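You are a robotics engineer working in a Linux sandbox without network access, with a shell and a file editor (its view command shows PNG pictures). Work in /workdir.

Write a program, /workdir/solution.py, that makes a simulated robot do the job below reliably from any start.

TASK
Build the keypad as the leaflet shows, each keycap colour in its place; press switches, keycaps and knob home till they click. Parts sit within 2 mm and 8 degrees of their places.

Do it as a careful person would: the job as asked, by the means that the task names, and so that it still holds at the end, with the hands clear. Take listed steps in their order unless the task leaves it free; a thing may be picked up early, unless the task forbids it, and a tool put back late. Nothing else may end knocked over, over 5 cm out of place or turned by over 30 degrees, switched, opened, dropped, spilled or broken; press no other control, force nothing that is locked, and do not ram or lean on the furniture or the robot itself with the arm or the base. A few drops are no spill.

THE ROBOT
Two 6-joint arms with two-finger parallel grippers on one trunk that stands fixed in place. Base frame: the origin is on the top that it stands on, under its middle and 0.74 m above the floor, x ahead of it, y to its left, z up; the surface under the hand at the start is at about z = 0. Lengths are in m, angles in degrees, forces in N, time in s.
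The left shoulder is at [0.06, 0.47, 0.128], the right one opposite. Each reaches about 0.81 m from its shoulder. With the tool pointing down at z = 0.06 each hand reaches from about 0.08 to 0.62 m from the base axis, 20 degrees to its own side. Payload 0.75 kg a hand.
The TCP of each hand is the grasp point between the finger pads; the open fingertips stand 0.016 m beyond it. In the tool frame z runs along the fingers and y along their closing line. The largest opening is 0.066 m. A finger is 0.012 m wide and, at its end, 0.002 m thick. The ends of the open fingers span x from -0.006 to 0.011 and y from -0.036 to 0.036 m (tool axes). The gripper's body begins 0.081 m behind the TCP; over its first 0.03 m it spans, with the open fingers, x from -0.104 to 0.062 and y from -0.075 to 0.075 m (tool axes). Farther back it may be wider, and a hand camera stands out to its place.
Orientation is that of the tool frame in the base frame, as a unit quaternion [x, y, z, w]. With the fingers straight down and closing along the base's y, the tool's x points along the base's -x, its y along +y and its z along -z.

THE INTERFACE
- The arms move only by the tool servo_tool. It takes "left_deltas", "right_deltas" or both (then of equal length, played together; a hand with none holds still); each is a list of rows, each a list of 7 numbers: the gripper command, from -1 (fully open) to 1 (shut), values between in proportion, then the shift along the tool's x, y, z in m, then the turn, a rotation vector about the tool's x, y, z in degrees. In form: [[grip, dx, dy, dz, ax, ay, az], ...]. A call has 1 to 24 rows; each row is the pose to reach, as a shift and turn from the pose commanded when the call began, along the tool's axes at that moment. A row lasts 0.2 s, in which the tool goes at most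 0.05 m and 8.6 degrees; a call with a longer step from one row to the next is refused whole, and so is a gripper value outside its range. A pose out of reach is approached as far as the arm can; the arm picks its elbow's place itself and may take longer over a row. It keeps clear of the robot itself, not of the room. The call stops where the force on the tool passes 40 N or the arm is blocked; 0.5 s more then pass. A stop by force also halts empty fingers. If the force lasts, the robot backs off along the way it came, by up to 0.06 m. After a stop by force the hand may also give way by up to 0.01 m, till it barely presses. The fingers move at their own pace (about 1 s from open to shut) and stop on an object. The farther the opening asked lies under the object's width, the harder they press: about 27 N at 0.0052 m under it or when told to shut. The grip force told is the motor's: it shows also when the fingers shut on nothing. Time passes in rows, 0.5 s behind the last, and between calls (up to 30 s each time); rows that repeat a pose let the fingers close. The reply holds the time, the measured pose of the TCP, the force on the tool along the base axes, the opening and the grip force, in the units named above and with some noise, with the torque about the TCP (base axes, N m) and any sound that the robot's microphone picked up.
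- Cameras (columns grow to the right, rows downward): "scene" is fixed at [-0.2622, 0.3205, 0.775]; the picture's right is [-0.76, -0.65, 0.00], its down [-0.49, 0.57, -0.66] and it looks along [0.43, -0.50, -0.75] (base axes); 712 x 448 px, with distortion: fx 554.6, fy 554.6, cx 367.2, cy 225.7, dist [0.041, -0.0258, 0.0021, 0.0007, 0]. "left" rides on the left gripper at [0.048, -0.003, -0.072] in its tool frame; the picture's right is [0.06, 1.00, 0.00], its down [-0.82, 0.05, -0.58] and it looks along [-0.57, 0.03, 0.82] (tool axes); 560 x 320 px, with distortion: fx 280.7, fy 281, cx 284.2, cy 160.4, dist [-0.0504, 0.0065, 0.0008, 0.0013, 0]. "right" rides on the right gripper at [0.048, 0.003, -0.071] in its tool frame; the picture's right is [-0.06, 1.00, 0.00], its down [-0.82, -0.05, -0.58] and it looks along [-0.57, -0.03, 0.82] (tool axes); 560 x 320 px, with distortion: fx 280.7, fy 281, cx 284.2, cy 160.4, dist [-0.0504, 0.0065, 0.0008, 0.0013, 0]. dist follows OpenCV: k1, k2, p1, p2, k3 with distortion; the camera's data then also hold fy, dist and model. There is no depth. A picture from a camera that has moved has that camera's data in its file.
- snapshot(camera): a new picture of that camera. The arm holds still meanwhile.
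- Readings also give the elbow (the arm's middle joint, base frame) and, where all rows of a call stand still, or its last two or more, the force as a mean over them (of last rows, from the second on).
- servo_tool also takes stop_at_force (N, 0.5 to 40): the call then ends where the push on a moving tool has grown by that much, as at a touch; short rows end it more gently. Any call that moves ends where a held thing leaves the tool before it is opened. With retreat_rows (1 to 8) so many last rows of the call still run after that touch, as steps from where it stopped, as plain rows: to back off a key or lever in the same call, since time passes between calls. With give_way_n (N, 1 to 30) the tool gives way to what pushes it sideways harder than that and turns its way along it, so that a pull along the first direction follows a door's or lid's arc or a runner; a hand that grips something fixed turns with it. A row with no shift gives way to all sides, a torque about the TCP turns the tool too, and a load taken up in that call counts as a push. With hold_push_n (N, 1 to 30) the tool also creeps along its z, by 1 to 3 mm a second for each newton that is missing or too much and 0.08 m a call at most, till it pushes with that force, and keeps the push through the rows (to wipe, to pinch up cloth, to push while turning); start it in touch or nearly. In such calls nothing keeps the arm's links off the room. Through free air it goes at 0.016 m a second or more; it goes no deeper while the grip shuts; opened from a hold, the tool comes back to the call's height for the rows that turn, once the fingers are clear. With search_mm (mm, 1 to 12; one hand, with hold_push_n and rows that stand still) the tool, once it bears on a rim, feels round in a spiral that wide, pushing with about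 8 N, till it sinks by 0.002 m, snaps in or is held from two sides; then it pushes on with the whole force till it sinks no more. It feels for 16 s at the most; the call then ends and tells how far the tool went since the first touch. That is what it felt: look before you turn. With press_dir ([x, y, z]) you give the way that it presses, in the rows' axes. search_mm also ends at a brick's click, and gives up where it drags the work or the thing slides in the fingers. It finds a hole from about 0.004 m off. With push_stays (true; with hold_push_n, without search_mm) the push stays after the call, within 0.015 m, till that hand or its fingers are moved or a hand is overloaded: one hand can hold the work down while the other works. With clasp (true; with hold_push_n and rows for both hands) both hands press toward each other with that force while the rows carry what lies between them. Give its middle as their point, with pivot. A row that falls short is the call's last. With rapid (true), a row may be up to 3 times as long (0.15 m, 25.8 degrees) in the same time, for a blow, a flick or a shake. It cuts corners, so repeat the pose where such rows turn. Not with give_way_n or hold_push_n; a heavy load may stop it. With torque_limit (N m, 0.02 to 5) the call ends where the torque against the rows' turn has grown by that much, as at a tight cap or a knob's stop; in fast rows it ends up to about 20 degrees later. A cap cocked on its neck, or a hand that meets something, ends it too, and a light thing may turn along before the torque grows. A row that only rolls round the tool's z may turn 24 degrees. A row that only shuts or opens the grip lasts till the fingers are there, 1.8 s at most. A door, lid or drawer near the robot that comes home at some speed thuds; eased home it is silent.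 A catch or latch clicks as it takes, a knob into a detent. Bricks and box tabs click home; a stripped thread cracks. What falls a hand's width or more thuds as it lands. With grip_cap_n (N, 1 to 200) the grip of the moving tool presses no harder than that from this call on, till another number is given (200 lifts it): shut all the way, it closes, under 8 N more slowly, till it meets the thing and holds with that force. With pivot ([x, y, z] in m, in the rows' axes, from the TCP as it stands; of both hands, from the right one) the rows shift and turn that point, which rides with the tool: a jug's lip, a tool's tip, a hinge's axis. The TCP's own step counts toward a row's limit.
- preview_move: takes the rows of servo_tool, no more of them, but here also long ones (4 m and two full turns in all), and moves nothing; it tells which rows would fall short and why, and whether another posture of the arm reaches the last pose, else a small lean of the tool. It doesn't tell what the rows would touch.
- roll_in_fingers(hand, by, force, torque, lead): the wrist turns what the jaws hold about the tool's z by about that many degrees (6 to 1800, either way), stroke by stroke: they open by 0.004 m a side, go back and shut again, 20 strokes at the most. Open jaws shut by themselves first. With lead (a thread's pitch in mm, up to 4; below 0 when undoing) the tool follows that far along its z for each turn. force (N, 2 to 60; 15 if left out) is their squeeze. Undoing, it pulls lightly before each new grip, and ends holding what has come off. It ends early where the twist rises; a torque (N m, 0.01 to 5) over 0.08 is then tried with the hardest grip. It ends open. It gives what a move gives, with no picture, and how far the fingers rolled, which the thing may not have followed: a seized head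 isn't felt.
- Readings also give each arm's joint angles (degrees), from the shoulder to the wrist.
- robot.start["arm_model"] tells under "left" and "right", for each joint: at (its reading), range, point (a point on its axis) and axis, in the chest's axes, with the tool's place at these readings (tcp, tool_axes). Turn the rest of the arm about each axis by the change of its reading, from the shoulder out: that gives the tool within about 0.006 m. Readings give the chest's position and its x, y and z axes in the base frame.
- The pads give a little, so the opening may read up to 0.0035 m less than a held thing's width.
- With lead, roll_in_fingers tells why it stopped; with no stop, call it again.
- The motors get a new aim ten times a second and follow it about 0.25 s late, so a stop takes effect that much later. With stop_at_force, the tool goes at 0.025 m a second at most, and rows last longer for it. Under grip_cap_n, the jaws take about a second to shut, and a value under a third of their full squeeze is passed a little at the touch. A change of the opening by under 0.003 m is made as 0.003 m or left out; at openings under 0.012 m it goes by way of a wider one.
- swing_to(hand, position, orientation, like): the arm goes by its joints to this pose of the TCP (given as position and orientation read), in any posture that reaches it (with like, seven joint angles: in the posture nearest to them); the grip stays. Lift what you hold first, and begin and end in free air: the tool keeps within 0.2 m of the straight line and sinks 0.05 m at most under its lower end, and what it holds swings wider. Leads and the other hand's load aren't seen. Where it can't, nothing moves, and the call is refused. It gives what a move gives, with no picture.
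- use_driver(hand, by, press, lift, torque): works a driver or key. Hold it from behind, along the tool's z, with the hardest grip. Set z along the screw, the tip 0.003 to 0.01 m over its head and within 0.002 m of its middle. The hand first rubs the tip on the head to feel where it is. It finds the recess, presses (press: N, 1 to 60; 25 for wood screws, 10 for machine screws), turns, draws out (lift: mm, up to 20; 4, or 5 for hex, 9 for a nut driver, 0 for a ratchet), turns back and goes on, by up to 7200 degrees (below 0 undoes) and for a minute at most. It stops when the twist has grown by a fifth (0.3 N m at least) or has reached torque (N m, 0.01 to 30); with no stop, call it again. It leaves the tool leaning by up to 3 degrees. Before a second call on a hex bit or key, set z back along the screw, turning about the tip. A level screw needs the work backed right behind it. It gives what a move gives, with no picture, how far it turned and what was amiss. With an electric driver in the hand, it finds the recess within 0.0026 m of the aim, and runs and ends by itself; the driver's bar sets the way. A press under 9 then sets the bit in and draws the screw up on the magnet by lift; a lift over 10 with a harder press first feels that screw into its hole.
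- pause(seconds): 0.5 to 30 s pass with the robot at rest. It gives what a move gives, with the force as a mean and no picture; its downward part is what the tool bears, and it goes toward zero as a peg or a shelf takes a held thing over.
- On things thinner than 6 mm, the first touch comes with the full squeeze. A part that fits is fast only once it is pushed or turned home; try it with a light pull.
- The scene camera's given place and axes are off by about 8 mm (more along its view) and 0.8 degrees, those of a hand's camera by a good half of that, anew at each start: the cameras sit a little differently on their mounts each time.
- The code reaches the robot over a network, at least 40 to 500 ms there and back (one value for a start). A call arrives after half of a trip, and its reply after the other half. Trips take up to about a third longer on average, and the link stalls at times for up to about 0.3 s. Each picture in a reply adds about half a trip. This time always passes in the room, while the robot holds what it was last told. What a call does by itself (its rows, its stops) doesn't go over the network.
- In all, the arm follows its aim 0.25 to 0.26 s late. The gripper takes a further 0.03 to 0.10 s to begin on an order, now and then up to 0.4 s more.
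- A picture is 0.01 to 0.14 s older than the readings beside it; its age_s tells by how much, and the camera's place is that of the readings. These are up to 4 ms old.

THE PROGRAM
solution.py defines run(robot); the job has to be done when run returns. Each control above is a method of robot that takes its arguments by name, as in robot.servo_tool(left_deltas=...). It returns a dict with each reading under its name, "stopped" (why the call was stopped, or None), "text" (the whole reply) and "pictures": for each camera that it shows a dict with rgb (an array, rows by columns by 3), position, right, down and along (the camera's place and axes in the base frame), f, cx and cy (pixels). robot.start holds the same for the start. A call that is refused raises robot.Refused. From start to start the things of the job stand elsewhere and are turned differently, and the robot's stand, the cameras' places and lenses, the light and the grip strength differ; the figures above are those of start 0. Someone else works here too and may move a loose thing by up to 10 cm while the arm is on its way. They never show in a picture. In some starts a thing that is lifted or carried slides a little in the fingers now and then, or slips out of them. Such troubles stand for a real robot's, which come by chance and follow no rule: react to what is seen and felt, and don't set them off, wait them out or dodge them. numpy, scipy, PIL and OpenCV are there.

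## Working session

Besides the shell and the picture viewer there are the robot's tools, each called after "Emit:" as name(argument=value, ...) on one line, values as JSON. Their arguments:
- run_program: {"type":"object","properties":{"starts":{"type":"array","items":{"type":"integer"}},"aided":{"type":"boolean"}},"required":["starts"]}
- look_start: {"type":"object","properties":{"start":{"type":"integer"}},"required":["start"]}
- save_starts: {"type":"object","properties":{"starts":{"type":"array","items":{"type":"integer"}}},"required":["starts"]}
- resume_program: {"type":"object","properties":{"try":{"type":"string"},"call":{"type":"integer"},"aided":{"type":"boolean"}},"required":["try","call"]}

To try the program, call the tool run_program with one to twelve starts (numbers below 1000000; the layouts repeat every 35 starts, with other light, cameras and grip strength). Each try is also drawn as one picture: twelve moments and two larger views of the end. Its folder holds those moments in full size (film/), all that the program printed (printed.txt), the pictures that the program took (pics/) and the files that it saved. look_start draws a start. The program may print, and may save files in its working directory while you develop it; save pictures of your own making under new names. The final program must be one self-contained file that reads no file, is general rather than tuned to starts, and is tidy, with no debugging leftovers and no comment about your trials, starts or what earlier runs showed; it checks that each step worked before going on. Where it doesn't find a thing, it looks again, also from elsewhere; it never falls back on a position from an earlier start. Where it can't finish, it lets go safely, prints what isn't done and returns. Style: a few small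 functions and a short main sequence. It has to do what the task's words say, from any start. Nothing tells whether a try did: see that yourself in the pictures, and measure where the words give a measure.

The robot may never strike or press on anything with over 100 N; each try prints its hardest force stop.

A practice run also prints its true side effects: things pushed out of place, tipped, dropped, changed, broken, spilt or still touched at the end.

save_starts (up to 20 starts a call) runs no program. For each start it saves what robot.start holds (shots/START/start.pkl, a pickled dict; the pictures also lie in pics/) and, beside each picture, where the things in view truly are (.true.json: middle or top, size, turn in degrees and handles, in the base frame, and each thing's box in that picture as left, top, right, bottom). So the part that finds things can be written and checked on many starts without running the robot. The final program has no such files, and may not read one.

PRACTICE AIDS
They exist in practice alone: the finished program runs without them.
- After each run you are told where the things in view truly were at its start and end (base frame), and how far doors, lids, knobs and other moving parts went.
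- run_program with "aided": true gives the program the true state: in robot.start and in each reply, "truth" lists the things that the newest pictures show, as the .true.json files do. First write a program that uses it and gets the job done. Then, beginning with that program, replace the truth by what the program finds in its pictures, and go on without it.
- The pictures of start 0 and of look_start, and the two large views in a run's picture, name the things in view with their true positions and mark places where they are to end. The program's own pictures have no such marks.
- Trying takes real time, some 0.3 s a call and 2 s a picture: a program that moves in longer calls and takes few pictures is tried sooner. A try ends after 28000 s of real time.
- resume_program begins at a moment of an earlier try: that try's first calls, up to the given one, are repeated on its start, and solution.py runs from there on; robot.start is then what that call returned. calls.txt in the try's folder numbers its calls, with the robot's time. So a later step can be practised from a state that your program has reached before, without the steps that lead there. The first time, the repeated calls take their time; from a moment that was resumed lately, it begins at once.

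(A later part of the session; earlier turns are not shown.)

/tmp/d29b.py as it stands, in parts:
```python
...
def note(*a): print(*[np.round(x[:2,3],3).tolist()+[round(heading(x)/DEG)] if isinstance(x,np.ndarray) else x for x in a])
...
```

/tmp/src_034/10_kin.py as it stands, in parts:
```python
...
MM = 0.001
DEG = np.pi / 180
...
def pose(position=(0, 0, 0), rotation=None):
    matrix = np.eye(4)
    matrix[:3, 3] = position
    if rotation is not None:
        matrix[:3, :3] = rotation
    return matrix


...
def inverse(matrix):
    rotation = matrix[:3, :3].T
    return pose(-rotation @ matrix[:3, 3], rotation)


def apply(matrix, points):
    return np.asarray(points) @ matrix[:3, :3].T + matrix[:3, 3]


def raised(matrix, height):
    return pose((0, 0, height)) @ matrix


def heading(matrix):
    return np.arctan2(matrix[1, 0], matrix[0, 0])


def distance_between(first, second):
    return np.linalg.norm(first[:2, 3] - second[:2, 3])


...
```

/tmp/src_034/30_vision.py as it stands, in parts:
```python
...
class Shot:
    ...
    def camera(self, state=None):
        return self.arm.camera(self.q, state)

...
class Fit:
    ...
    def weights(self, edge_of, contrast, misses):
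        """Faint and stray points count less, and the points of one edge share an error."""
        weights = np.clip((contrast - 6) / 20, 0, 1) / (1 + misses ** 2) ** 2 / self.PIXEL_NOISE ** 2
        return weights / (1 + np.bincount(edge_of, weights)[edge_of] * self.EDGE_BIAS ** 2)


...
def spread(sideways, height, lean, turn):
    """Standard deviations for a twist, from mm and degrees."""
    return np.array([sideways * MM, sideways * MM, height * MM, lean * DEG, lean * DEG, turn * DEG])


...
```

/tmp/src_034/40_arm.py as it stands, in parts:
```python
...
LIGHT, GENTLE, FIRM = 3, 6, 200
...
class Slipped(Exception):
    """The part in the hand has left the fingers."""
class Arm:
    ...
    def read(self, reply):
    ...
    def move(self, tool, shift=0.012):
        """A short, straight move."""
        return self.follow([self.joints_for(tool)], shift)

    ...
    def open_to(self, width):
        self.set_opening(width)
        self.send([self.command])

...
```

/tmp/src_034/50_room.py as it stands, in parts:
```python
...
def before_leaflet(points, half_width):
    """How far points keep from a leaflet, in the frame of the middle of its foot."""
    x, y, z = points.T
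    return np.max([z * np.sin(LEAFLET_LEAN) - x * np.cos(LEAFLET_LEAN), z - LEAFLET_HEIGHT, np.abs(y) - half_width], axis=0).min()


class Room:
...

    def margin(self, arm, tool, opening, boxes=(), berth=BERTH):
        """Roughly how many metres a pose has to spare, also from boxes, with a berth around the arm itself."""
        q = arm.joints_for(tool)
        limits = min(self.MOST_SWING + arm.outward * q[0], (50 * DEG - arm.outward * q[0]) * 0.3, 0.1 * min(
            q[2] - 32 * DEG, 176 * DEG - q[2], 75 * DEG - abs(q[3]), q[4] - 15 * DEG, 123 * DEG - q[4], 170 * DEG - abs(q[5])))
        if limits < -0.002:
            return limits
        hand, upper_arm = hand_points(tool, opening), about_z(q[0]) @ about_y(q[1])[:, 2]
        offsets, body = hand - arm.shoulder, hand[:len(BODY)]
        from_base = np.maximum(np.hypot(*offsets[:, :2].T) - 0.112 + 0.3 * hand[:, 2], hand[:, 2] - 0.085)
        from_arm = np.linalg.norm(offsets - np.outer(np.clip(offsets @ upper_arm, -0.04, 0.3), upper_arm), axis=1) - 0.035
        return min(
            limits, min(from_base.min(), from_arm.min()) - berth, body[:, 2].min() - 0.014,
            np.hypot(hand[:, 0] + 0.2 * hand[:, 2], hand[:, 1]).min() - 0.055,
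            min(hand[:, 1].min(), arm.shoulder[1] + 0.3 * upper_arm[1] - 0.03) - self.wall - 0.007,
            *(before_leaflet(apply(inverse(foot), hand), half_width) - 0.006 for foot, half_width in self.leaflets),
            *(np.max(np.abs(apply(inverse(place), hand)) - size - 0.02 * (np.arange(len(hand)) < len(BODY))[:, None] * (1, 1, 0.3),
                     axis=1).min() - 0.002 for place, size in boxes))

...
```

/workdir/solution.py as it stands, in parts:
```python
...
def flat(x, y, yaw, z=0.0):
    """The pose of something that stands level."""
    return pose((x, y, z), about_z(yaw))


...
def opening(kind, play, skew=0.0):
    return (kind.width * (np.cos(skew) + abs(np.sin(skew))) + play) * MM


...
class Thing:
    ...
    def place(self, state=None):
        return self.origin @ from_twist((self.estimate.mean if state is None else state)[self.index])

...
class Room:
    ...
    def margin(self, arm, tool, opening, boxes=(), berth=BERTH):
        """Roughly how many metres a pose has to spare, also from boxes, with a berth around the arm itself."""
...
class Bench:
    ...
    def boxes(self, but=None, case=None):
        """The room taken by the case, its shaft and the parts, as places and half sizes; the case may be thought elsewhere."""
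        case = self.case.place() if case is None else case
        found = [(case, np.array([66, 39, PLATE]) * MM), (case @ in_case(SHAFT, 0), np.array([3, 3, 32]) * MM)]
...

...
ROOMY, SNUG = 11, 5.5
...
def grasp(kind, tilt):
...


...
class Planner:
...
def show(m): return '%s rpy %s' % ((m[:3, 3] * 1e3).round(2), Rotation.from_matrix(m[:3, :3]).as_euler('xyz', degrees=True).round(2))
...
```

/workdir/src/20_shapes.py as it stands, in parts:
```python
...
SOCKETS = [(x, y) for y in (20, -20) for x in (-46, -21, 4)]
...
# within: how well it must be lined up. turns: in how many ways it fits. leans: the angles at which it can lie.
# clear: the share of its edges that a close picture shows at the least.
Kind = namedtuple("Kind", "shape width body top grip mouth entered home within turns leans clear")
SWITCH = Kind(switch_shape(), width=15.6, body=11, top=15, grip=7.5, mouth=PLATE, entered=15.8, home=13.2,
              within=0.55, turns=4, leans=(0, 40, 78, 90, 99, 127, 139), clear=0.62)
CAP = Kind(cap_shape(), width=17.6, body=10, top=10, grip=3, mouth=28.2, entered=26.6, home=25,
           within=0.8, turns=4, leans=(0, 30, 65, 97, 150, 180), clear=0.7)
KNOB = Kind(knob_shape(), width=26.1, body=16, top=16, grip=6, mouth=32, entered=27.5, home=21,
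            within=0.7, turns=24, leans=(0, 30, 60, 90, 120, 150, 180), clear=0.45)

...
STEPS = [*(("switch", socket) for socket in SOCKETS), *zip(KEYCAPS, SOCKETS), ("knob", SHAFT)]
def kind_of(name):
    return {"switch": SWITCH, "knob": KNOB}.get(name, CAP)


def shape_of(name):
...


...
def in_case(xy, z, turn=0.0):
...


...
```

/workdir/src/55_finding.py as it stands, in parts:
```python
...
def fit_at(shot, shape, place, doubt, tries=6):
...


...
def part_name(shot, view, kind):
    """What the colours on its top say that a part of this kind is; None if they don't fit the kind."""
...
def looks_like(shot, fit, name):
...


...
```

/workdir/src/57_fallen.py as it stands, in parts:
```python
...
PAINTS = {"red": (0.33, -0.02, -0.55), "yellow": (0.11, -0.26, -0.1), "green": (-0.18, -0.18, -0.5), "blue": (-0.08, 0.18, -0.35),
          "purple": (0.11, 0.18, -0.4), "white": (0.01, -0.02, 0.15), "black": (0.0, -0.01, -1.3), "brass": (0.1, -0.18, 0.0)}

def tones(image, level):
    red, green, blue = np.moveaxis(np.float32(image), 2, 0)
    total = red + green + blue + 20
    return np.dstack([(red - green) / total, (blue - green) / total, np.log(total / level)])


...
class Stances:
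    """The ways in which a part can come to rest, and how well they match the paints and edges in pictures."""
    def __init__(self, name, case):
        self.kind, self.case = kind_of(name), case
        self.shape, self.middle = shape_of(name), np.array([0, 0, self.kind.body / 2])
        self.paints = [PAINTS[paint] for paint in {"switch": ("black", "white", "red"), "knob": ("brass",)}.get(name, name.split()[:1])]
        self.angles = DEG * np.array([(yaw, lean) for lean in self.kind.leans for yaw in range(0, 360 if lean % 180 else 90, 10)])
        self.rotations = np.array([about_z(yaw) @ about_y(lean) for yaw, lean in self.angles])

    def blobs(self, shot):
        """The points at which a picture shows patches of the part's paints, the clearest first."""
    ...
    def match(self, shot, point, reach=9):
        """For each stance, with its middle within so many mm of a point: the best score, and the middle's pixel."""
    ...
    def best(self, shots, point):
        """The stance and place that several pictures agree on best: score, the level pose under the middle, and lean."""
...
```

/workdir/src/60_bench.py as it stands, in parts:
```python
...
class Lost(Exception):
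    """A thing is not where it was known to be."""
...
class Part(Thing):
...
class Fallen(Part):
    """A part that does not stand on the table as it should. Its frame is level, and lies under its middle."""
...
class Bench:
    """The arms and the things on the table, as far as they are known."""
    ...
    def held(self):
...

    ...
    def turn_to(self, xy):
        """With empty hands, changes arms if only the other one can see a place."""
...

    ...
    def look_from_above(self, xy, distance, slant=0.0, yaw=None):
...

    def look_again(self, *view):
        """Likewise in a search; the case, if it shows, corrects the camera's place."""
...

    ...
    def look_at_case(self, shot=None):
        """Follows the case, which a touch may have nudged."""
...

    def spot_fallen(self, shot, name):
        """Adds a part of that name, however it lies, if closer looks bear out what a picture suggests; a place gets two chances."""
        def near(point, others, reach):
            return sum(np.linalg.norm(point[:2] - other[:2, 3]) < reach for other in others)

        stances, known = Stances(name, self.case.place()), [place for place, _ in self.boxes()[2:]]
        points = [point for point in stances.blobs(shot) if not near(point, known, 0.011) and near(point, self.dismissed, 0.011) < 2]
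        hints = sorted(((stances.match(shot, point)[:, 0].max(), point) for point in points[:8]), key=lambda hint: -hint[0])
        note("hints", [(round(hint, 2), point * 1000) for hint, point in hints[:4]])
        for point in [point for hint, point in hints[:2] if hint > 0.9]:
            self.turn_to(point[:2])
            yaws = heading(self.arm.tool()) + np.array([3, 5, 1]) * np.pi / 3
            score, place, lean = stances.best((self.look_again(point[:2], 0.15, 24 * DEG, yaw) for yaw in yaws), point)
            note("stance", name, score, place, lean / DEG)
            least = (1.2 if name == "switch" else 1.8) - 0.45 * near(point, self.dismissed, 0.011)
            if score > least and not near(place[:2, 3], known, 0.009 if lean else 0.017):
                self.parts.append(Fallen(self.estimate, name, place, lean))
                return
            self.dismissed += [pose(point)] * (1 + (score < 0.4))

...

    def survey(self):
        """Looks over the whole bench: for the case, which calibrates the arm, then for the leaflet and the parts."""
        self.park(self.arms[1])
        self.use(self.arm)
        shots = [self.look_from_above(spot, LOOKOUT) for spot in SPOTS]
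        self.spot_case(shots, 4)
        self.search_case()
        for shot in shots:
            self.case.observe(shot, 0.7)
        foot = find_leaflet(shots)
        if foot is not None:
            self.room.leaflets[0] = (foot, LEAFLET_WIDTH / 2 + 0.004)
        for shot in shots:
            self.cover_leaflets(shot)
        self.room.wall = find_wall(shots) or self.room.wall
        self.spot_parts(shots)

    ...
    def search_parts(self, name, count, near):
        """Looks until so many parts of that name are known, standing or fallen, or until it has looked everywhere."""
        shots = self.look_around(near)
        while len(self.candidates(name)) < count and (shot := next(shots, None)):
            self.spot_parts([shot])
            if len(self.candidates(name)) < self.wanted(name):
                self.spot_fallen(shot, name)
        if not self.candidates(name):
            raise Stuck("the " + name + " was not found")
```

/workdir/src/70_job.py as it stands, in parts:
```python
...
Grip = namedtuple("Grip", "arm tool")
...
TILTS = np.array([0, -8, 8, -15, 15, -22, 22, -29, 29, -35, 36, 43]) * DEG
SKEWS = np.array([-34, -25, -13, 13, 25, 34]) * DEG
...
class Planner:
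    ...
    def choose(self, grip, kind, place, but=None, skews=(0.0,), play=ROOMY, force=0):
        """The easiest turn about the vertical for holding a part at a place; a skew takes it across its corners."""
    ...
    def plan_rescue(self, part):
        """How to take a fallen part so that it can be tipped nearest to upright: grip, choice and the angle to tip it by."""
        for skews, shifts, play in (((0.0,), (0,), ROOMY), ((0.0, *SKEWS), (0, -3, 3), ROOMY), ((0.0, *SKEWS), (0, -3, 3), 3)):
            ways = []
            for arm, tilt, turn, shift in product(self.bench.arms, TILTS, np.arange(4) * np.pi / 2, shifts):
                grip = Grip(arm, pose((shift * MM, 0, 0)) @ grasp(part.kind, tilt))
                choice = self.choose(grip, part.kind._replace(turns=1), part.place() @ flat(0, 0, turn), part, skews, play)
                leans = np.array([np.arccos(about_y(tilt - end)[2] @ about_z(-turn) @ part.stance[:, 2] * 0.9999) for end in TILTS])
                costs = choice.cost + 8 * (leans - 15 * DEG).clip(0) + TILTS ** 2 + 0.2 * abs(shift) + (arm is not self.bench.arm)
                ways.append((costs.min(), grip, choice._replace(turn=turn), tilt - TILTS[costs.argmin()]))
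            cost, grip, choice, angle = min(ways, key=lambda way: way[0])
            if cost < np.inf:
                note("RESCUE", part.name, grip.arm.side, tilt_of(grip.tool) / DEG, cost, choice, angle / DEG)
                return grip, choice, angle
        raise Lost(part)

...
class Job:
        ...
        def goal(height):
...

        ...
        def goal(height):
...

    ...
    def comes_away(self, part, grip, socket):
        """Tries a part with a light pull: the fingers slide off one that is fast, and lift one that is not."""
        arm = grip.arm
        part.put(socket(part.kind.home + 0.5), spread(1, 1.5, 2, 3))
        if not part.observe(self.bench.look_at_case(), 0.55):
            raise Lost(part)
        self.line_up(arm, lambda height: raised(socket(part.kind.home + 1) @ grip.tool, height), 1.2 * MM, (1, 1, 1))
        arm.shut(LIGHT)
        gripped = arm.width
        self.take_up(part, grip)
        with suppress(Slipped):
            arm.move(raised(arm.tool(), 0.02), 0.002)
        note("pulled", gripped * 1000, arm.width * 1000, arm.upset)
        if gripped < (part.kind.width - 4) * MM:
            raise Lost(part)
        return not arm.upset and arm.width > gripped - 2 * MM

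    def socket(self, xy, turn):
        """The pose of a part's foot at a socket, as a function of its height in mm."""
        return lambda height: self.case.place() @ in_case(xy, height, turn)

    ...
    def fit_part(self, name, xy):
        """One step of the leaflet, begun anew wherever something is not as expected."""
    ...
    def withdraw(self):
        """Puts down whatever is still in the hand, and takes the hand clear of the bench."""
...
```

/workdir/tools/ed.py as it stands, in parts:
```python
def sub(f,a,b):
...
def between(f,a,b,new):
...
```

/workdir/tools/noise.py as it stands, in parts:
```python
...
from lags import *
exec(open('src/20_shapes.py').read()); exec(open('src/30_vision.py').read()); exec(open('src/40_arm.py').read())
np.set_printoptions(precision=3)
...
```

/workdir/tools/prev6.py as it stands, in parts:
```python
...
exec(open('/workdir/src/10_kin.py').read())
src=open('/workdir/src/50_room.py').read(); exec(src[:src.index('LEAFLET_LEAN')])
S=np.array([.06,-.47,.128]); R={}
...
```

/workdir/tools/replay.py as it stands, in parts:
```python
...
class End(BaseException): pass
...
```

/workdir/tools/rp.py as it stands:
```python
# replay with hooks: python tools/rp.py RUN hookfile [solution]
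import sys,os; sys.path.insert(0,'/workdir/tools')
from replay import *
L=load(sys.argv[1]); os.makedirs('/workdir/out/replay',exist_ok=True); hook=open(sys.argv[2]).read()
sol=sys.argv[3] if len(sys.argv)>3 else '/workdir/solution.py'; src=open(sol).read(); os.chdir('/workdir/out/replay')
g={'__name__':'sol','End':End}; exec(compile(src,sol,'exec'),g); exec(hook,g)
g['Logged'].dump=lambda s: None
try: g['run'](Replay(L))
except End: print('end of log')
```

```bash
cd /workdir && for s in 30 12; do echo == $s; grep -h 'DROP\|SOCKET\|SEATED\|STUCK' runs/035_start$s/printed.txt | sed 's/np.float64//g; s/np.int64//g; s/array//g; s/  */ /g' | cut -c1-230 | head -50; done
```

```text
== 30
 92 126.5 DROP switch [5.71 6.21] 3.00
 98 136.1 SOCKET ((0.52), (55), None, ([ 1.52, 0.61, -4.56, -4.32, 5.81, 0.15])) ((0.9), (83), 'switch', ([ 2.2 , 5.91, 0.68, -6.09, 4.36, -0.46]))
 108 146.1 SOCKET ((0.45), (51), None, ([-0.13, -0.17, -4.24, 0.84, 0.15, -0.68])) ((0.8), (71), 'switch', ([ 1.87, 1.68, 6.67, -31.41, 6.8 , 1.23]))
 118 155.8 SOCKET ((0.55), (53), None, ([ 1.54, 0.61, -4.59, -4.46, 6.3 , -1.23])) ((0.9), (82), 'switch', ([ 2.36, 5.71, 0.2 , -6.29, 3.79, -0.34]))
 128 165.3 SOCKET ((0.43), (47), None, ([-0.12, -0.16, -3.89, 0.64, -0.01, -1.35])) ((0.73), (65), 'switch', ([ 1.95, 2. , 6.16, -30.82, 6.02, 0.59]))
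 138 174.9 SOCKET ((0.49), (58), None, ([ 1.55, 0.44, -4.84, -4.06, 5.78, -0.73])) ((0.91), (84), 'switch', ([ 2.31, 5.9 , 0.66, -6.26, 3.85, -0.8 ]))
 148 184.5 SOCKET ((0.45), (51), None, ([ 0.07, 0.16, 0.62, -0.43, 0.37, -0.38])) ((0.68), (67), 'switch', ([ 1.88, 1.79, 6.42, -31.04, 6.75, 0.73]))
 158 194.0 SOCKET ((0.44), (58), None, ([-0.24, -0.1 , -6.89, 0.72, -0.37, -0.16])) ((0.9), (82), 'switch', ([ 2.39, 5.79, 0.25, -6.03, 3.46, -0.58]))
 168 203.8 SOCKET ((0.5), (51), None, ([ 0.06, 0.15, 0.65, 0.63, 0.23, -1.18])) ((0.7), (67), 'switch', ([ 2.19, 2.21, 5.51, -31.06, 5.46, -1.19]))
 178 213.5 SOCKET ((0.29), (49), None, ([-0.36, 0.21, -5.71, -0.3 , -2. , -0.14])) ((0.87), (77), 'switch', ([ 2.47, 6.02, 0.61, -5.69, 3.03, -0.29]))
 188 223.3 SOCKET ((0.47), (55), None, ([-0.01, 0.28, 0.1 , -1.5 , 0.04, -0.66])) ((0.8), (70), 'switch', ([ 1.85, 0.9 , 7.8 , -31.99, 6.64, 0.77]))
 198 233.0 SOCKET ((0.61), (57), None, ([ 1.65, 0.73, -4.56, -4.4 , 5.98, -0.63])) ((0.89), (80), 'switch', ([ 2.5 , 6.23, 1.19, -6.06, 3.1 , 0.07]))
 208 242.7 SOCKET ((0.43), (47), None, ([-0.19, -0.09, -4.22, 0.42, 0.14, -0.64])) ((0.75), (70), 'switch', ([ 1.9 , 0.65, 8.23, -31.77, 5.53, 0.52]))
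 218 252.5 SOCKET ((0.38), (57), None, ([-0.16, -0.05, -6.85, 0.76, -1.03, 0.32])) ((0.9), (82), 'switch', ([ 2.42, 5.86, 0.46, -6.13, 3.46, -0.69]))
 218 252.5 STUCK the switch would not go in
 241 286.1 DROP switch [ 0.13 -0.37] 8.00
 247 295.1 SOCKET ((0.94), (90), 'switch', ([ 0.07, -0.25, -0.9 , 0.57, -0.26, 0.52])) ((0.95), (92), 'switch', ([ 0.28, -0.85, -2.03, -0.11, -0.56, 0.58]))
 260 315.0 SEATED switch 0
 291 355.9 SEATED switch 1
 369 434.1 DROP switch [-0.21 -0.72] 3.00
 375 442.9 SOCKET ((0.87), (76), 'switch', ([-0.04, 0.09, -0.83, 0.69, -0.4 , -0.82])) ((0.87), (75), 'switch', ([-0.29, 0.43, -0.57, 1.52, 1.28, -1.77]))
 395 463.9 SEATED switch 0
 429 501.2 DROP switch [-0.53 -0.4 ] 3.00
 435 510.7 SOCKET ((0.91), (90), 'switch', ([-0.15, -0.16, -1.56, 0. , 0.51, -1.28])) ((0.91), (90), 'switch', ([-0.29, -0.45, -2.28, -0.09, 0.71, -1.19]))
 457 531.8 SEATED switch 0
 493 568.7 SEATED switch 1
 513 593.6 DROP yellow keycap [0.18 0.3 ] 0.00
 519 602.5 SOCKET ((0.99), (82), 'yellow keycap', ([ 0.12, 0.09, -1.03, 1.8 , 0.32, 1.74])) ((0.99), (82), 'yellow keycap', ([ 0.07, 0.3 , -0.89, 2.84, 0.5 , 1.95]))
 560 660.7 SOCKET ((0.47), (36), None, ([ 0.73, 0. , -0.32, -1.7 , -1.52, -0.77])) ((0.53), (63), None, ([ 1.28, -4.48, -18.62, -19.48, -4.62, -0.34]))
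 570 672.8 SOCKET ((0.24), (26), None, ([-0.05, -0.05, 0.65, 0.52, -1.55, 1.3 ])) ((0.45), (49), None, ([ 0.04, -0.47, -10.18, -15.62, 13.18, 3.11]))
 599 714.1 SEATED yellow keycap 1
 622 746.3 DROP green keycap [-0.04 0.19] 3.00
 634 757.2 SOCKET ((0.97), (78), 'green keycap', ([ 0.03, 0.05, -0.66, 0.94, -0.83, -0.49])) ((0.93), (85), 'green keycap', ([ 0.03, -0.37, -0.86, -1.33, -1.5 , 1.06]))
 658 785.8 SEATED green keycap 0
 693 822.0 SEATED blue keycap 1
 724 852.1 DROP white keycap [0. 0.08] 8.00
 730 861.2 SOCKET ((0.91), (77), 'white keycap', ([ 0.1 , 0.22, -0. , -0.47, -0.61, -0.94])) ((0.91), (77), 'white keycap', ([ 0.19, 0.49, 0.51, -0.29, -0.66, -1. ]))
 757 888.3 SEATED white keycap 0
 788 915.8 DROP purple keycap [-2.63 -0.25] 0.00
 800 926.5 SOCKET ((0.62), (48), None, ([ 0.15, -0.26, -1.6 , -0.12, -1.11, 0.55])) ((0.63), (59), None, ([ 0.26, -1.33, -5.42, -6.51, 11.06, 2.2 ]))
 803 931.4 SOCKET ((0.38), (31), 'purple keycap', ([-0.05, -0.03, -0.82, 0.96, -2.13, 0.95])) ((0.45), (32), 'purple keycap', ([-0.08, 1.02, -2.2 , 3.07, -3.16, 1.16]))
 910 1044.7 SEATED purple keycap 1
 931 1071.0 DROP knob [ 0.27 -0.28] 8.00
 937 1080.1 SOCKET ((0.77), (47), 'knob', ([-0.15, -0.08, 0.7 , 3.87, -0.26, 0. ])) ((0.82), (50), 'knob', ([-0. , 0.48, 0.76, 8.99, -1.5 , 0.02]))
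 961 1106.2 SEATED knob 0
== 12
 87 127.9 DROP switch [0.75 2.26] 3.00
 93 137.6 SOCKET ((0.5), (52), 'switch', ([ 0.11, -0.12, 1.86, 0.3 , 0.16, 2.08])) ((0.89), (86), 'switch', ([ 2.56, 0.67, 1.26, 0.91, -24.28, -0.91]))
 103 148.4 SOCKET ((0.56), (54), 'switch', ([-0.04, 0.08, 1.39, -0.19, -1.23, -4.8 ])) ((0.94), (96), 'switch', ([ 1.97, -0.5 , 0.63, -1.98, -22.24, 1.46]))
 113 159.3 SOCKET ((0.64), (60), 'switch', ([ 0.16, -0.08, 1.47, -0.29, -0.03, 3.69])) ((0.92), (93), 'switch', ([ 2.48, 0.47, 1.16, 0.7 , -23.98, -0.75]))
 123 169.9 SOCKET ((0.61), (63), 'switch', ([ 0.22, 0.03, 0.99, 0.56, -1.64, -7.34])) ((0.94), (97), 'switch', ([ 1.89, -0.56, 0.38, -1.53, -22.12, 1.01]))
 133 180.4 SOCKET ((0.53), (57), 'switch', ([ 0.18, -0.11, 1.62, -0.01, -0.52, 3.37])) ((0.79), (74), 'switch', ([ 2.57, 2.11, 0.56, 8.3 , -23.81, -2.01]))
 143 190.8 SOCKET ((0.48), (58), 'switch', ([-0.34, 0.05, 1.2 , -0.13, -1.75, -1.64])) ((0.94), (97), 'switch', ([ 1.89, -0.35, 0.94, -1.77, -22. , 0.89]))
 153 201.2 SOCKET ((0.61), (53), 'switch', ([ 0.14, -0.06, 1.43, -0.56, 0.22, 2.64])) ((0.88), (85), 'switch', ([ 2.43, 0.37, 1.72, 1.63, -23.82, -1.43]))
 163 211.8 SOCKET ((0.49), (59), 'switch', ([-0.29, 0.13, 1.27, -0.58, -2.13, -2.13])) ((0.93), (94), 'switch', ([ 1.91, -0.27, 0.98, -1.58, -22.08, 1.26]))
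 173 222.3 SOCKET ((0.54), (48), 'switch', ([ 0.12, -0.11, 1.52, -0.28, 0.41, 2.42])) ((0.59), (71), 'switch', ([ 2.38, 2.45, 1.91, 19.45, -24.16, 0.18]))
 176 226.3 SOCKET ((0.83), (67), 'switch', ([-0.47, 0.35, -1.79, -0.42, -3.19, 1.03])) ((0.91), (73), 'switch', ([ 2.09, 0.67, 0.22, 2.28, -19.93, 1.3 ]))
 210 282.7 SOCKET ((0.38), (43), None, ([ 0.07, 0.08, -7.23, -0.16, -1.25, 0.01])) ((0.47), (36), None, ([-0.87, -0.85, -0.05, -2.57, 10.19, 4.5 ]))
 213 286.9 SOCKET ((0.35), (55), None, ([-0.62, -0.3 , -6.16, -0. , 1.29, 1.41])) ((0.45), (50), None, ([-1.69, 4.11, -7.5 , 20.18, 7.93, 0.66]))
 242 330.5 SEATED switch 1
 267 367.9 DROP switch [-0.22 0.09] 8.00
 279 379.1 SOCKET ((0.27), (25), 'switch', ([ 0.45, -0.06, -5.7 , 0.01, 1.01, 1.63])) ((0.77), (60), 'switch', ([ 3.96, -3.29, 2.34, -3.13, -1.37, -37.46]))
 289 389.6 SOCKET ((0.37), (44), None, ([ 0.13, -0.15, 0.86, 0.67, -0.68, 0.46])) ((0.61), (52), 'switch', ([ 0.67, 0.68, 3.29, 14.06, 30.28, -26.99]))
 292 393.6 SOCKET ((0.44), (42), None, ([ 0.15, 0.17, -1.37, -1.23, -0.76, 1.82])) ((0.7), (70), 'switch', ([ 3.14, -2.14, 3.15, 4.02, 16.29, -40.43]))
 296 402.6 SOCKET ((0.26), (30), None, ([-0.19, -0.5 , -5.39, 2.22, -0.58, -1.21])) ((0.48), (63), 'switch', ([ 2.47, -3.39, 3.52, -13.15, 13.2 , -36.88]))
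 306 414.8 SOCKET ((0.3), (39), None, ([ 0.33, -0.4 , -5.8 , 0.6 , -0.74, -2.71])) ((0.61), (57), 'switch', ([ 0.16, -0.33, 5.03, 11.63, 32.46, -22.52]))
1399 2571.8 STUCK the switch would not go in
1427 2613.2 SEATED switch 1
1447 2644.5 DROP switch [ 0.05 -0.04] 3.00
1453 2654.5 SOCKET ((0.92), (86), 'switch', ([-0.11, 0.04, -1.35, -0.63, 0.05, -0.83])) ((0.92), (86), 'switch', ([-0.15, 0.12, -1.6 , -0.82, 0.37, -0.86]))
1464 2674.5 SEATED switch 0
1499 2717.4 DROP switch [-2.28 -0.65] 8.00
1505 2726.9 SOCKET ((0.34), (49), None, ([ 0.18, -0.16, -7.3 , -0.74, 0.24, -0.53])) ((0.53), (50), None, ([ 0.69, -0. , -7.26, 1.8 , -3.34, 0.15]))
1508 2731.0 SOCKET ((0.3), (40), None, ([-0.1 , -0. , -1.42, 1.99, 0.03, -0.88])) ((0.42), (46), None, ([-1.67, 1.33, -2.98, 14.07, -3.7 , 4.71]))
1684 3024.8 SEATED switch 1
1719 3079.0 SEATED switch 1
1741 3111.2 DROP red keycap [-0.05 0.19] 0.00
1747 3120.5 SOCKET ((0.86), (59), 'red keycap', ([-0.26, 0.06, -0.33, -0.29, 0.47, -2.29])) ((0.85), (58), 'red keycap', ([-0.32, -0.02, -0.22, -0.46, 0.79, -2.7 ]))
1764 3149.2 SEATED red keycap 0
1785 3178.0 DROP green keycap [2.23 0.02] 8.00
1791 3187.4 SOCKET ((0.28), (39), None, ([ 0.88, -0.08, 0.07, 3.02, 1.12, 1.28])) ((0.45), (56), None, ([-0.41, 1.21, 3.23, 24.36, 27.3 , 8.88]))
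1794 3191.5 SOCKET ((0.27), (24), None, ([-0.09, 0.09, -1.41, -1.47, -0.16, -0.18])) ((0.36), (32), None, ([-3.05, 1.31, -8.89, 11.25, 0.85, 8.45]))
1866 3293.8 SEATED green keycap 1
1895 3333.1 SEATED blue keycap 1
1914 3362.4 DROP white keycap [-6.52 -1.04] 3.00
1926 3373.3 SOCKET ((0.39), (41), None, ([ 0.16, -1.01, 1.36, -0.65, -0.36, -0.7 ])) ((0.57), (65), None, ([ 0.29, -0.45, -14.85, -2. , 1.66, -0.39]))
1929 3377.5 SOCKET ((0.45), (41), None, ([-0.04, 0.41, -4.26, -3.84, 0.66, -0.74])) ((0.41), (38), None, ([ 0.63, 4.4 , -1.44, 0.81, -5.14, 0.56]))
2002 3482.7 SEATED white keycap 1
2021 3511.1 DROP purple keycap [ 1.12 -2.37] 0.00
2033 3522.3 SOCKET ((0.45), (50), None, ([ 0.32, -0.55, 0.39, -0.43, 3.69, 2.05])) ((0.99), (92), 'purple keycap', ([ -1.35, -0.81, 2.97, -0.62, -16.24, -0.24]))
2043 3533.0 SOCKET ((0.4), (44), 'purple keycap', ([-0.31, 0.06, -5.4 , 3.03, -0.82, 0.97])) ((0.96), (87), 'purple keycap', ([-6.93, -0.43, 5.84, -0.87, -1.66, 0.21]))
2053 3543.7 SOCKET ((0.44), (59), 'purple keycap', ([-0.52, -0.54, 5.28, 1.8 , -1.87, 0.24])) ((0.98), (90), 'purple keycap', ([ -1.71, -0.71, 2.4 , -0.09, -15.88, 0.29]))
2063 3554.2 SOCKET ((0.46), (51), 'white keycap', ([-0.29, -0.31, 1.99, -1.67, -0.7 , -0.03])) ((0.94), (82), 'purple keycap', ([ -3.48, -0.4 , 2.4 , 0.05, -11.15, 0.12]))
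2073 3565.1 SOCKET ((0.43), (58), 'purple keycap', ([-0.33, -0.59, 5.53, 0.87, -1.71, -0.54])) ((0.98), (90), 'purple keycap', ([ -1.54, -0.8 , 2.69, -0.78, -15.9 , 0.13]))
2083 3576.0 SOCKET ((0.5), (58), 'purple keycap', ([-0.55, -0.96, -4.78, -1.12, -1.86, -0.95])) ((0.94), (83), 'purple keycap', ([-7. , -0.37, 6.07, -1.07, -2.06, 0.6 ]))
2093 3586.6 SOCKET ((0.78), (53), 'purple keycap', ([-0.45, -0.21, 8.27, 1.39, -2.33, -0.19])) ((0.95), (85), 'purple keycap', ([ -2.02, -0.61, 1.91, -0.22, -15.85, 0.18]))
```

```bash
cd /workdir && grep -h 'stance\|RESCUE\|grasp' runs/035_start12/printed.txt | awk '$1>300 && $1<1400' | awk '$3!="stance" || $5>0.5' | cut -c1-150; echo; grep -h 'stance\|RESCUE\|grasp' runs/035_start31/printed.txt | awk '$1>700 && $1<1800' | awk '$3!="stance" || $5>0.5' | cut -c1-150; echo;  grep -v '^\.\.\.' runs/035_start29/printed.txt | awk '$1>=1160 && $1<=1230' | sed 's/np.float64//g; s/np.int64//g; s/array//g; s/  */ /g'| cut -c1-200
```

```text
 463  672.6 stance switch 0.92 [-37.06  43.06   0.  ] rpy [  0.   0. 160.] 127.00
 472  690.7 stance switch 1.49 [ 576.   -260.63    0.  ] rpy [  0.   0. -80.] 127.00
 529  800.6 stance switch 0.98 [ 138.1  -412.93    0.  ] rpy [ 0.  0. 40.] 99.00
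 532  800.6 stance switch 0.94 [ 102.74 -379.24    0.  ] rpy [ 0.  0. 40.] 99.00
 548  840.7 stance switch 1.13 [ 7.72 47.81  0.  ] rpy [ 0.  0. 30.] 90.00
 551  840.7 stance switch 1.16 [ 8.48 34.55  0.  ] rpy [ 0.  0. 20.] 99.00
 620  986.1 stance switch 0.98 [ 8.33 28.63  0.  ] rpy [ 0.  0. 10.] 99.00
 623  986.1 stance switch 0.99 [  0.57 -28.34   0.  ] rpy [  0.   0. -60.] 99.00
 673 1063.3 stance switch 0.92 [262.68 277.46   0.  ] rpy [ 0.  0. 10.] 0.00
 692 1100.1 stance switch 1.48 [ 585.42 -259.74    0.  ] rpy [  0.   0. -90.] 127.00
 746 1221.8 stance switch 1.07 [ 6.42 33.15  0.  ] rpy [ 0.  0. 20.] 99.00
 790 1329.0 stance switch 1.02 [10.43 22.94  0.  ] rpy [ 0.  0. 10.] 99.00
 844 1459.4 stance switch 1.01 [-44.39  44.62   0.  ] rpy [  0.   0. 160.] 99.00
 888 1566.0 stance switch 1.03 [10.02 22.65  0.  ] rpy [ 0.  0. 10.] 99.00
1009 1830.9 stance switch 2.54 [430.14  91.01   0.  ] rpy [ 0.  0. 50.] 0.00
1031 1869.2 stance switch 0.94 [378.76 230.57   0.  ] rpy [  0.   0. -30.] 139.00
1120 1995.7 stance switch 1.10 [ 346.3  -623.77    0.  ] rpy [   0.    0. -110.] 40.00
1123 1995.7 stance switch 1.04 [ 420.74 -621.6     0.  ] rpy [  0.   0. -80.] 40.00
1132 2017.6 stance switch 1.06 [  94.77 -625.57    0.  ] rpy [  0.   0. 100.] 127.00
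1135 2017.6 stance switch 0.94 [ 265.5  -622.79    0.  ] rpy [ 0.  0. 90.] 127.00
1169 2080.5 stance switch 1.28 [ -33.47 -471.23    0.  ] rpy [   0.    0. -120.] 90.00
1229 2210.1 stance switch 1.25 [-4.85 14.99  0.  ] rpy [   0.    0. -170.] 40.00
1341 2467.2 stance switch 0.91 [379.13 230.4    0.  ] rpy [  0.   0. -30.] 139.00
1342 2469.6 RESCUE switch left -35.00 13.38 Choice(cost=np.float64(1.0838001216220987), turn=np.float64(4.71238898038469), skew=0.0, play=11) -78.00
1352 2486.2 grasp [-0.54  0.11 -0.12] rpy [-0.   -0.11  0.21] 12.80
1376 2529.3 stance switch 1.24 [ 267.2  -142.88    0.  ] rpy [  0.   0. -90.] 127.00
1377 2533.7 RESCUE switch right -35.00 7.67 Choice(cost=np.float64(1.3582406497017008), turn=np.float64(0.0), skew=0.0, play=11) -78.00
1389 2556.3 grasp [ 2.49  0.5  -1.01] rpy [-0.13  0.19 -0.06] 12.50

 706 1051.6 grasp [ 0.86 -0.49 -1.  ] rpy [ 0.2  -0.12 -0.18] 14.00
 769 1135.3 stance switch 2.00 [307.02 -58.88  18.  ] rpy [ 0.  0. 20.] 0.00
 770 1139.5 RESCUE switch right 0.00 1.43 Choice(cost=np.float64(0.433631297739974), turn=np.float64(0.0), skew=0.0, play=11) 0.00
 786 1167.3 grasp [ 0.11  1.93 -2.58] rpy [-0.39 -0.4  -0.42] 14.60
 815 1210.1 stance switch 1.62 [296.51 -42.29  15.  ] rpy [ 0.  0. 60.] 0.00
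 879 1312.2 stance switch 1.81 [296.22 -42.64  15.  ] rpy [ 0.  0. 60.] 0.00
 927 1392.8 stance switch 0.64 [281.65 -66.6   15.  ] rpy [  0.   0. 160.] 40.00
 940 1420.6 stance switch 0.68 [512.51 -62.85   0.  ] rpy [  0.   0. 180.] 40.00
 990 1504.2 stance switch 1.48 [20.99 42.75  0.  ] rpy [ 0.  0. 40.] 90.00
1020 1565.7 stance switch 0.62 [512.65 -62.71   0.  ] rpy [  0.   0. 180.] 40.00
1086 1681.4 stance switch 1.51 [  2.61 -37.63   0.  ] rpy [  0.   0. -70.] 99.00
1130 1772.5 stance switch 0.96 [ 21.16 -22.27   0.  ] rpy [  0.   0. -20.] 99.00
1182 1864.0 stance switch 0.95 [385.98 230.01   0.  ] rpy [ 0.  0. 70.] 139.00
1197 1884.6 stance switch 1.29 [-14.43  39.46   0.  ] rpy [ 0.  0. 40.] 127.00
1249 1978.5 stance switch 1.13 [ 10.08 -36.05   0.  ] rpy [  0.   0. -60.] 99.00
1316 2097.2 stance switch 1.32 [20.94 40.23  0.  ] rpy [ 0.  0. 20.] 99.00
1346 2156.4 stance switch 0.74 [543.74 -61.4    0.  ] rpy [  0.   0. 100.] 90.00
1371 2200.9 stance switch 1.87 [ 404.48 -250.03    0.  ] rpy [ 0.  0. 10.] 0.00
1377 2206.8 stance switch 1.27 [  0.4  -39.42   0.  ] rpy [  0.   0. -70.] 99.00
1428 2300.3 stance switch 1.24 [ 19.64 -23.67   0.  ] rpy [  0.   0. -20.] 99.00
1458 2346.3 stance switch 1.05 [561.   -60.76   0.  ] rpy [  0.   0. 100.] 90.00
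1472 2385.8 stance switch 0.65 [512.9  -62.41   0.  ] rpy [  0.   0. 180.] 40.00
1524 2486.0 stance switch 0.91 [385.9  229.91   0.  ] rpy [ 0.  0. 80.] 127.00
1525 2490.1 RESCUE switch left 15.00 13.14 Choice(cost=np.float64(0.8475406595993601), turn=np.float64(0.0), skew=0.0, play=11) -28.00
1541 2511.4 grasp [ 0.03 -0.97 -0.7 ] rpy [ 0.24  0.07 -0.25] 13.40
1564 2552.8 grasp [-0.46 -0.69 -1.2 ] rpy [ 0.12 -0.21  0.09] 14.00
1619 2633.8 stance switch 1.89 [295.1  -43.81  15.  ] rpy [ 0.  0. 60.] 0.00
1632 2666.4 stance switch 1.82 [295.03 -44.19  15.  ] rpy [ 0.  0. 60.] 0.00
1652 2704.6 stance switch 0.52 [280.51 -67.79  15.  ] rpy [  0.   0. 160.] 40.00
1694 2764.3 stance switch 1.78 [365.45 -89.07   0.  ] rpy [   0.    0. -140.] 99.00
1695 2768.7 RESCUE switch right 8.00 8.08 Choice(cost=np.float64(0.6726081177050575), turn=np.float64(0.0), skew=0.0, play=11) -35.00
1713 2792.1 grasp [ 0.05  1.09 -0.61] rpy [-0.25  0.01  0.  ] 15.10
1742 2838.1 stance switch 1.90 [ 346.8  -140.31    0.  ] rpy [  0.   0. 180.] 99.00
1743 2842.3 RESCUE switch right -22.00 4.06 Choice(cost=np.float64(0.8408095024439242), turn=np.float64(0.0), skew=0.0, play=11) -65.00
1752 2857.3 grasp [ 1.05  0.69 -0.55] rpy [-0.05  0.24  0.04] 15.40

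1160 1658.1 hold 0.97 [-0.83 -0.15 0.53] rpy [-0.05 -0.05 0.22] 16.20
1160 1658.1 case 0.73 215 [ 0.37 0.08 -0.13]
1162 1660.7 hold 0.99 [-0.83 -0.13 0.59] rpy [-0.05 -0.06 0.15] 15.60
1162 1660.7 case 0.80 227 [-0.2 -0.24 0.09]
1164 1665.1 line [-1.06 -0.17 -0.51]
1166 1668.7 line [0.79 0.44 0.39]
1167 1669.9 DROP yellow keycap [-1.96 -1.45] 0.00
1167 1669.9 SLIPPED yellow keycap [ 95.91 -281.42 48.18] rpy [ 179.89 -14.9 -131.66]
1173 1680.6 case 0.83 421 [-0.09 0.19 0.04]
1173 1680.6 SOCKET ((0.95), (74), 'yellow keycap', ([-0.05, 0.16, -0.76, 0.68, 1.82, -2.64])) ((0.95), (75), 'yellow keycap', ([-0.37, 0.24, -0.56, 1.09, 2.77, -3.16]))
1177 1688.9 case 0.65 248 [0.16 0.07 0.14]
1180 1696.1 line [-0.11 -0.84 -0.21]
1182 1700.3 push 8 [-2.1 -1.4 16.2] True
1183 1701.8 push 13 [-2.3 1.6 20.1] True
1184 1703.2 push 18 [-4. -1.8 30. ] True
1185 1704.5 push 23 [-1.5 -0.9 6.8] False
1186 1705.5 tapped 0 [-1.16 -0.48 -0.13] rpy [-0.11 -0.5 -0.4 ]
1190 1709.3 case 0.69 268 [0.15 0.1 0.03]
1192 1715.1 line [ 0.49 0.37 -0.09]
1195 1721.0 pulled 17.10 17.10 True
1196 1722.2 SEATED yellow keycap 0
1196 1722.2 PLAN green keycap right -22.00 1.34 None 0.00
1201 1728.5 confirm 0.92 [ 0.07 -0.74 -0.12] green keycap
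1203 1730.8 confirm 0.97 [0.21 0.16 0.19] green keycap
1205 1735.7 line [-0.16 0.25 0. ]
1207 1738.7 grasp [ 0.46 0.25 -0.28] rpy [-0.08 -0.1 -0.12] 16.80
1209 1740.3 hold 0.92 [-0.75 -0.09 0.11] rpy [ 0.01 0.24 -0.28] 16.80
1212 1744.6 hold 0.98 [-0.7 -0.01 -0.05] rpy [ 0.01 0.47 -0.37] 16.80
1212 1744.6 case 0.82 247 [-0.4 0.24 -0.76]
1214 1747.2 hold 0.97 [-0.68 -0.02 -0.11] rpy [ 0.02 0.55 -0.33] 16.20
1214 1747.2 case 0.75 234 [ 0.02 -0.16 0.38]
1216 1751.7 line [ 0.65 -0.25 -0.16]
1217 1752.9 DROP green keycap [ 1.89 -1.01] 0.00
1217 1752.9 SLIPPED green keycap [ 84.72 -298.22 47.7 ] rpy [-179.89 -21.35 -131.53]
1223 1763.1 case 0.81 381 [-0.51 -0.11 0.54]
1223 1763.1 SOCKET ((0.36), (32), None, ([-0.24, -0.66, -7.89, 1.65, -1.73, 0.77])) ((0.56), (53), None, ([-10.83, -2.23, -1.6 , -10.09, -18.61, -0.28]))
1226 1767.0 case 0.78 417 [ 0.01 0.09 -0.25]
1226 1767.0 SOCKET ((0.25), (28), None, ([-0.44, -0.35, -1.1 , 1.5 , -2.32, 1.26])) ((0.48), (42), None, ([ 1.97, 3.97, -6.42, 37.74, -0.95, -7.04]))
1229 1773.6 hints []
```

```bash
cd /workdir && cat > /tmp/h.py <<'E'
_pr=Planner.plan_rescue
def pr(self,part):
    print(show(part.place()), part.kind.grip, part.size)
    b=self.bench
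    for turn in range(4):
        tool=part.place()@flat(0,0,turn*np.pi/2)@grasp(part.kind,0)
        print(turn, show(tool), [round(self.room.margin(b.arm,tool,opening(part.kind,ROOMY),[box],0)*1e3,1) for box in b.boxes(part)[:3]], self.room.margin(b.arm,tool,opening(part.kind,ROOMY),[],0))
    raise End()
Planner.plan_rescue=pr
E
python tools/rp.py 035_start30 /tmp/h.py runs/035_start30/solution.py 2>&1 | tail -8 | cut -c1-250
```

```text
  98  136.1 SOCKET (np.float64(0.52), np.int64(55), None, array([ 1.52,  0.61, -4.56, -4.32,  5.81,  0.15])) (np.float64(0.9), np.int64(83), 'switch', array([ 2.2 ,  5.91,  0.68, -6.09,  4.36, -0.46]))
[ 135.59 -276.44   -5.5 ] rpy [  0.     0.   -28.47] 3 [0.01 0.01 0.01]
0 [ 138.58 -278.06   13.3 ] rpy [-180.      0.    151.53] [np.float64(-17.3), np.float64(47.2), np.float64(47.2)] 0.04724444191592245
1 [ 137.21 -273.46   13.3 ] rpy [-180.      0.   -118.47] [np.float64(-17.3), np.float64(29.5), np.float64(47.3)] 0.047280464340782424
2 [ 132.6  -274.82   13.3 ] rpy [180.     0.   -28.47] [np.float64(-17.3), np.float64(41.3), np.float64(47.3)] 0.047250642668523045
3 [ 133.97 -279.43   13.3 ] rpy [180.     0.    61.53] [np.float64(-3.2), np.float64(-3.2), np.float64(-3.2)] -0.0032449267566360355
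..........................................................................................................................................................................................................................................................
end of log
```

```bash
cd /workdir && python - <<'E'
exec(open('tools/ed.py').read())
f='20_shapes.py'
sub(f,'''# clear: the share of its edges that a close picture shows at the least.
Kind = namedtuple("Kind", "shape width body top grip mouth entered home within turns leans clear")''','''# clear: the share of its edges that a close picture shows at the least. sure: the score that proves it when it has fallen.
Kind = namedtuple("Kind", "shape width body top grip mouth entered home within turns leans clear sure")''')
sub(f,'clear=0.62)','clear=0.62, sure=1.6)'); sub(f,'clear=0.7)','clear=0.7, sure=1.9)'); sub(f,'clear=0.45)','clear=0.45, sure=1.6)')
f='57_fallen.py'
sub(f,'''        self.paints = [PAINTS[paint] for paint in {"switch": ("black", "white", "red"), "knob": ("brass",)}.get(name, name.split()[:1])]
''','''        self.paints = [PAINTS[paint] for paint in paints_of(name)]
''')
sub(f,'''def tones(''','''def paints_of(name):
    """The paints of a part, in the order of its shape's solids."""
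    return {"switch": ["black", "white", "red"], "knob": ["brass"]}.get(name, name.split()[:1])


def tones(''')
f='50_room.py'
sub(f,'''    def margin(self, arm''','''    def on_open_table(self, point):
        x, y, _ = point
        return (np.hypot(x, y) > 0.07 and np.hypot(x - 0.06, abs(y) - 0.47) > 0.11 and x > -0.06 and y > self.wall + 0.025
                and all(before_leaflet(apply(inverse(foot), [point]), half_width) > 0 for foot, half_width in self.leaflets))

    def margin(self, arm''')
f='60_bench.py'
between(f,'    def spot_fallen','    def survey','''    def examine(self, name, point):
        """Looks at a point from three sides: how surely such a part lies there, and the part."""
        self.turn_to(point[:2])
        yaws = heading(self.arm.tool()) + np.array([3, 5, 1]) * np.pi / 3
        score, place, lean = Stances(name, self.case.place()).best((self.look_again(point[:2], 0.15, 24 * DEG, yaw) for yaw in yaws), point)
        note("stance", name, score, place, lean / DEG)
        return score, place, lean

    def spot_fallen(self, shot, name, lost_at):
        """Adds a part of that name, however it lies, if closer looks bear out what a picture suggests.

        Near the place where it was lost less proof will do, and still less at a second chance.
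        """
        def near(point, others, reach):
            return sum(np.linalg.norm(point[:2] - other[:2, 3]) < reach for other in others)

        stances, unlike_switch = Stances(name, self.case.place()), not set(paints_of(name)) & set(paints_of("switch"))
        known = [place for place, _ in self.boxes()[2 + unlike_switch * len(SOCKETS):]]
        points = [point for point in stances.blobs(shot)
                  if self.room.on_open_table(point) and not near(point, known, 0.011) and near(point, self.dismissed, 0.011) < 2]
        hints = sorted(((stances.match(shot, point)[:, 0].max(), point) for point in points[:8]), key=lambda hint: -hint[0])
        note("hints", [(round(hint, 2), point * 1000) for hint, point in hints[:4]])
        for point in [point for hint, point in hints[:2] if hint > 0.9]:
            score, place, lean = self.examine(name, point)
            benefit = 0.4 * (1 + near(point, self.dismissed, 0.011)) * (np.linalg.norm(point[:2] - lost_at) < 0.12)
            if score + benefit > stances.kind.sure and not near(place[:2, 3], known, 0.009 if lean else 0.017):
                self.parts.append(Fallen(self.estimate, name, place, lean))
                return
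            self.dismissed += [pose(point)] * (1 + (score < 0.4))

    def spot_in_socket(self, name, xy):
        """The part of that name that has dropped into a socket, straight or askew; None if there is none."""
        def socket():
            return self.case.place() @ in_case(xy, kind_of(name).entered)

        self.parts = [part for part in self.parts if distance_between(part.place(), socket()) > 0.012]
        self.turn_to(socket()[:2, 3])
        for turn in (0, 2):
            shot = self.look_at_case(self.look_from_above(socket()[:2, 3], 0.15, 24 * DEG, heading(self.arm.tool()) + turn))
            straight = fit_at(shot, shape_of(name), socket(), spread(0.3, 2, 1.5, 2))
            askew = fit_at(shot, shape_of(name), socket(), spread(2, 3, 15, 15), tries=60)
            note("SOCKET", *[(round(fit.support, 2), fit.matched, part_name(shot, fit.view, kind_of(name)), fit.twist / np.repeat([MM, DEG], 3)) for fit in (straight, askew)])
            if looks_like(shot, straight, name) and straight.support > askew.support - 0.07:
                return Part(self.estimate, name, socket(), np.inf)
            if looks_like(shot, askew, name):
                _, place, lean = self.examine(name, apply(shot.camera() @ askew.view, (0, 0, kind_of(name).body / 2 * MM)))
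                return Fallen(self.estimate, name, place, lean)
        return None

''')
sub(f,'"""Looks at a point from three sides: how surely such a part lies there, and the part."""','"""Looks at a point from three sides: how surely such a part lies there, its place and its lean."""')
sub(f,'self.spot_fallen(shot, name)','self.spot_fallen(shot, name, near)')
f='70_job.py'
between(f,'''        for skews, shifts, play in (((0.0,), (0,), ROOMY)''','''                choice = self.choose(grip, part.kind._replace(turns=1)''','''        shifts = np.array([(0, 0, 0), (0, 0, 2.5), (-3, 0, 0), (3, 0, 0), (0, 0, 5), (-3, 0, 3), (3, 0, 3)]) * MM
        for skews, count, play in (((0.0,), 2, ROOMY), ((0.0, *SKEWS), 4, ROOMY), ((0.0, *SKEWS), 7, 3)):
            ways = []
            for arm, tilt, turn, shift in product(self.bench.arms, TILTS, np.arange(4) * np.pi / 2, shifts[:count]):
                grip = Grip(arm, pose(shift) @ grasp(part.kind, tilt))
''')
sub(f,'+ 0.2 * abs(shift) +','+ 200 * np.linalg.norm(shift) +')
between(f,'''        with suppress(Slipped):
            arm.move(raised(arm.tool(), 0.02), 0.002)''','''    def socket(self''','''        try:
            lifted_freely = arm.move(raised(arm.tool(), 0.02), 0.002)
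        except Slipped:
            lifted_freely = False
        note("pulled", gripped * 1000, arm.width * 1000, lifted_freely)
        if gripped < (part.kind.width - 4) * MM:
            raise Lost(part)
        return lifted_freely and arm.width > gripped - 2 * MM

''')
E
cat > tools/drop3.py <<'E'
# dev only: lets go of the part just over its socket, to practise the recovery
DROP = dict(armed=False, job=None, rng=None)
_line_up, _around = Job.line_up, Bench.look_around
def line_up(self, arm, goal, within, weights=(1, 1, 0)):
    part = self.bench.held()
    if DROP['armed'] and part and weights[2] == 0 and arm.squeeze == FIRM:
        DROP['armed'] = False; r = DROP['rng']
        off = r.normal(size=2) * r.choice([0.7, 1.5, 2.5]) * MM; h = r.choice([2, 8, 16]) * MM
        _line_up(self, arm, lambda height: pose((*off, h)) @ goal(height), 2 * MM)
        arm.open_to(opening(part.kind, 7)); arm.command, arm.upset = arm.command, True
        note('DROP', part.name, off / MM, h / MM); raise Slipped()
    return _line_up(self, arm, goal, within, weights)
Job.line_up = line_up
def look_around(self, near):
    for n, shot in enumerate(_around(self, near)):
        yield shot
        if n >= 6 and self.case_known: return
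Bench.look_around = look_around
def run(robot):
    job, missing = Job(robot), []; DROP['job'] = job; DROP['rng'] = np.random.default_rng(int(abs(robot.start['left_position'][0]) * 1e4) + 1)
    job.bench.survey()
    for i, (name, xy) in enumerate(STEPS):
        if xy in missing: continue
        DROP['armed'] = i in (1, 3, 4, 6, 7, 8, 9, 10, 11, 12)
        try: job.fit_part(name, xy)
        except Stuck as reason:
            note("STUCK", reason); missing.append(xy)
            if job.bench.held(): job.withdraw()
    job.withdraw()
E
tools/build.sh tools/drop3.py tools/common.py; grep -h 'pulled' runs/0[23]*/printed.txt | cut -c1-80 | head -30
```

```text
2024 solution.py
  92  174.0 pulled 15.30 15.30 False
 224  352.1 pulled 15.40 15.40 False
 796 1165.2 pulled 15.30 15.30 False
 198  262.8 pulled 14.20 14.20 False
1094 1559.7 pulled 17.10 17.10 False
1195 1721.0 pulled 17.10 17.10 True
 541  638.0 pulled 16.40 16.40 False
 115  178.6 pulled 15.40 15.40 False
```

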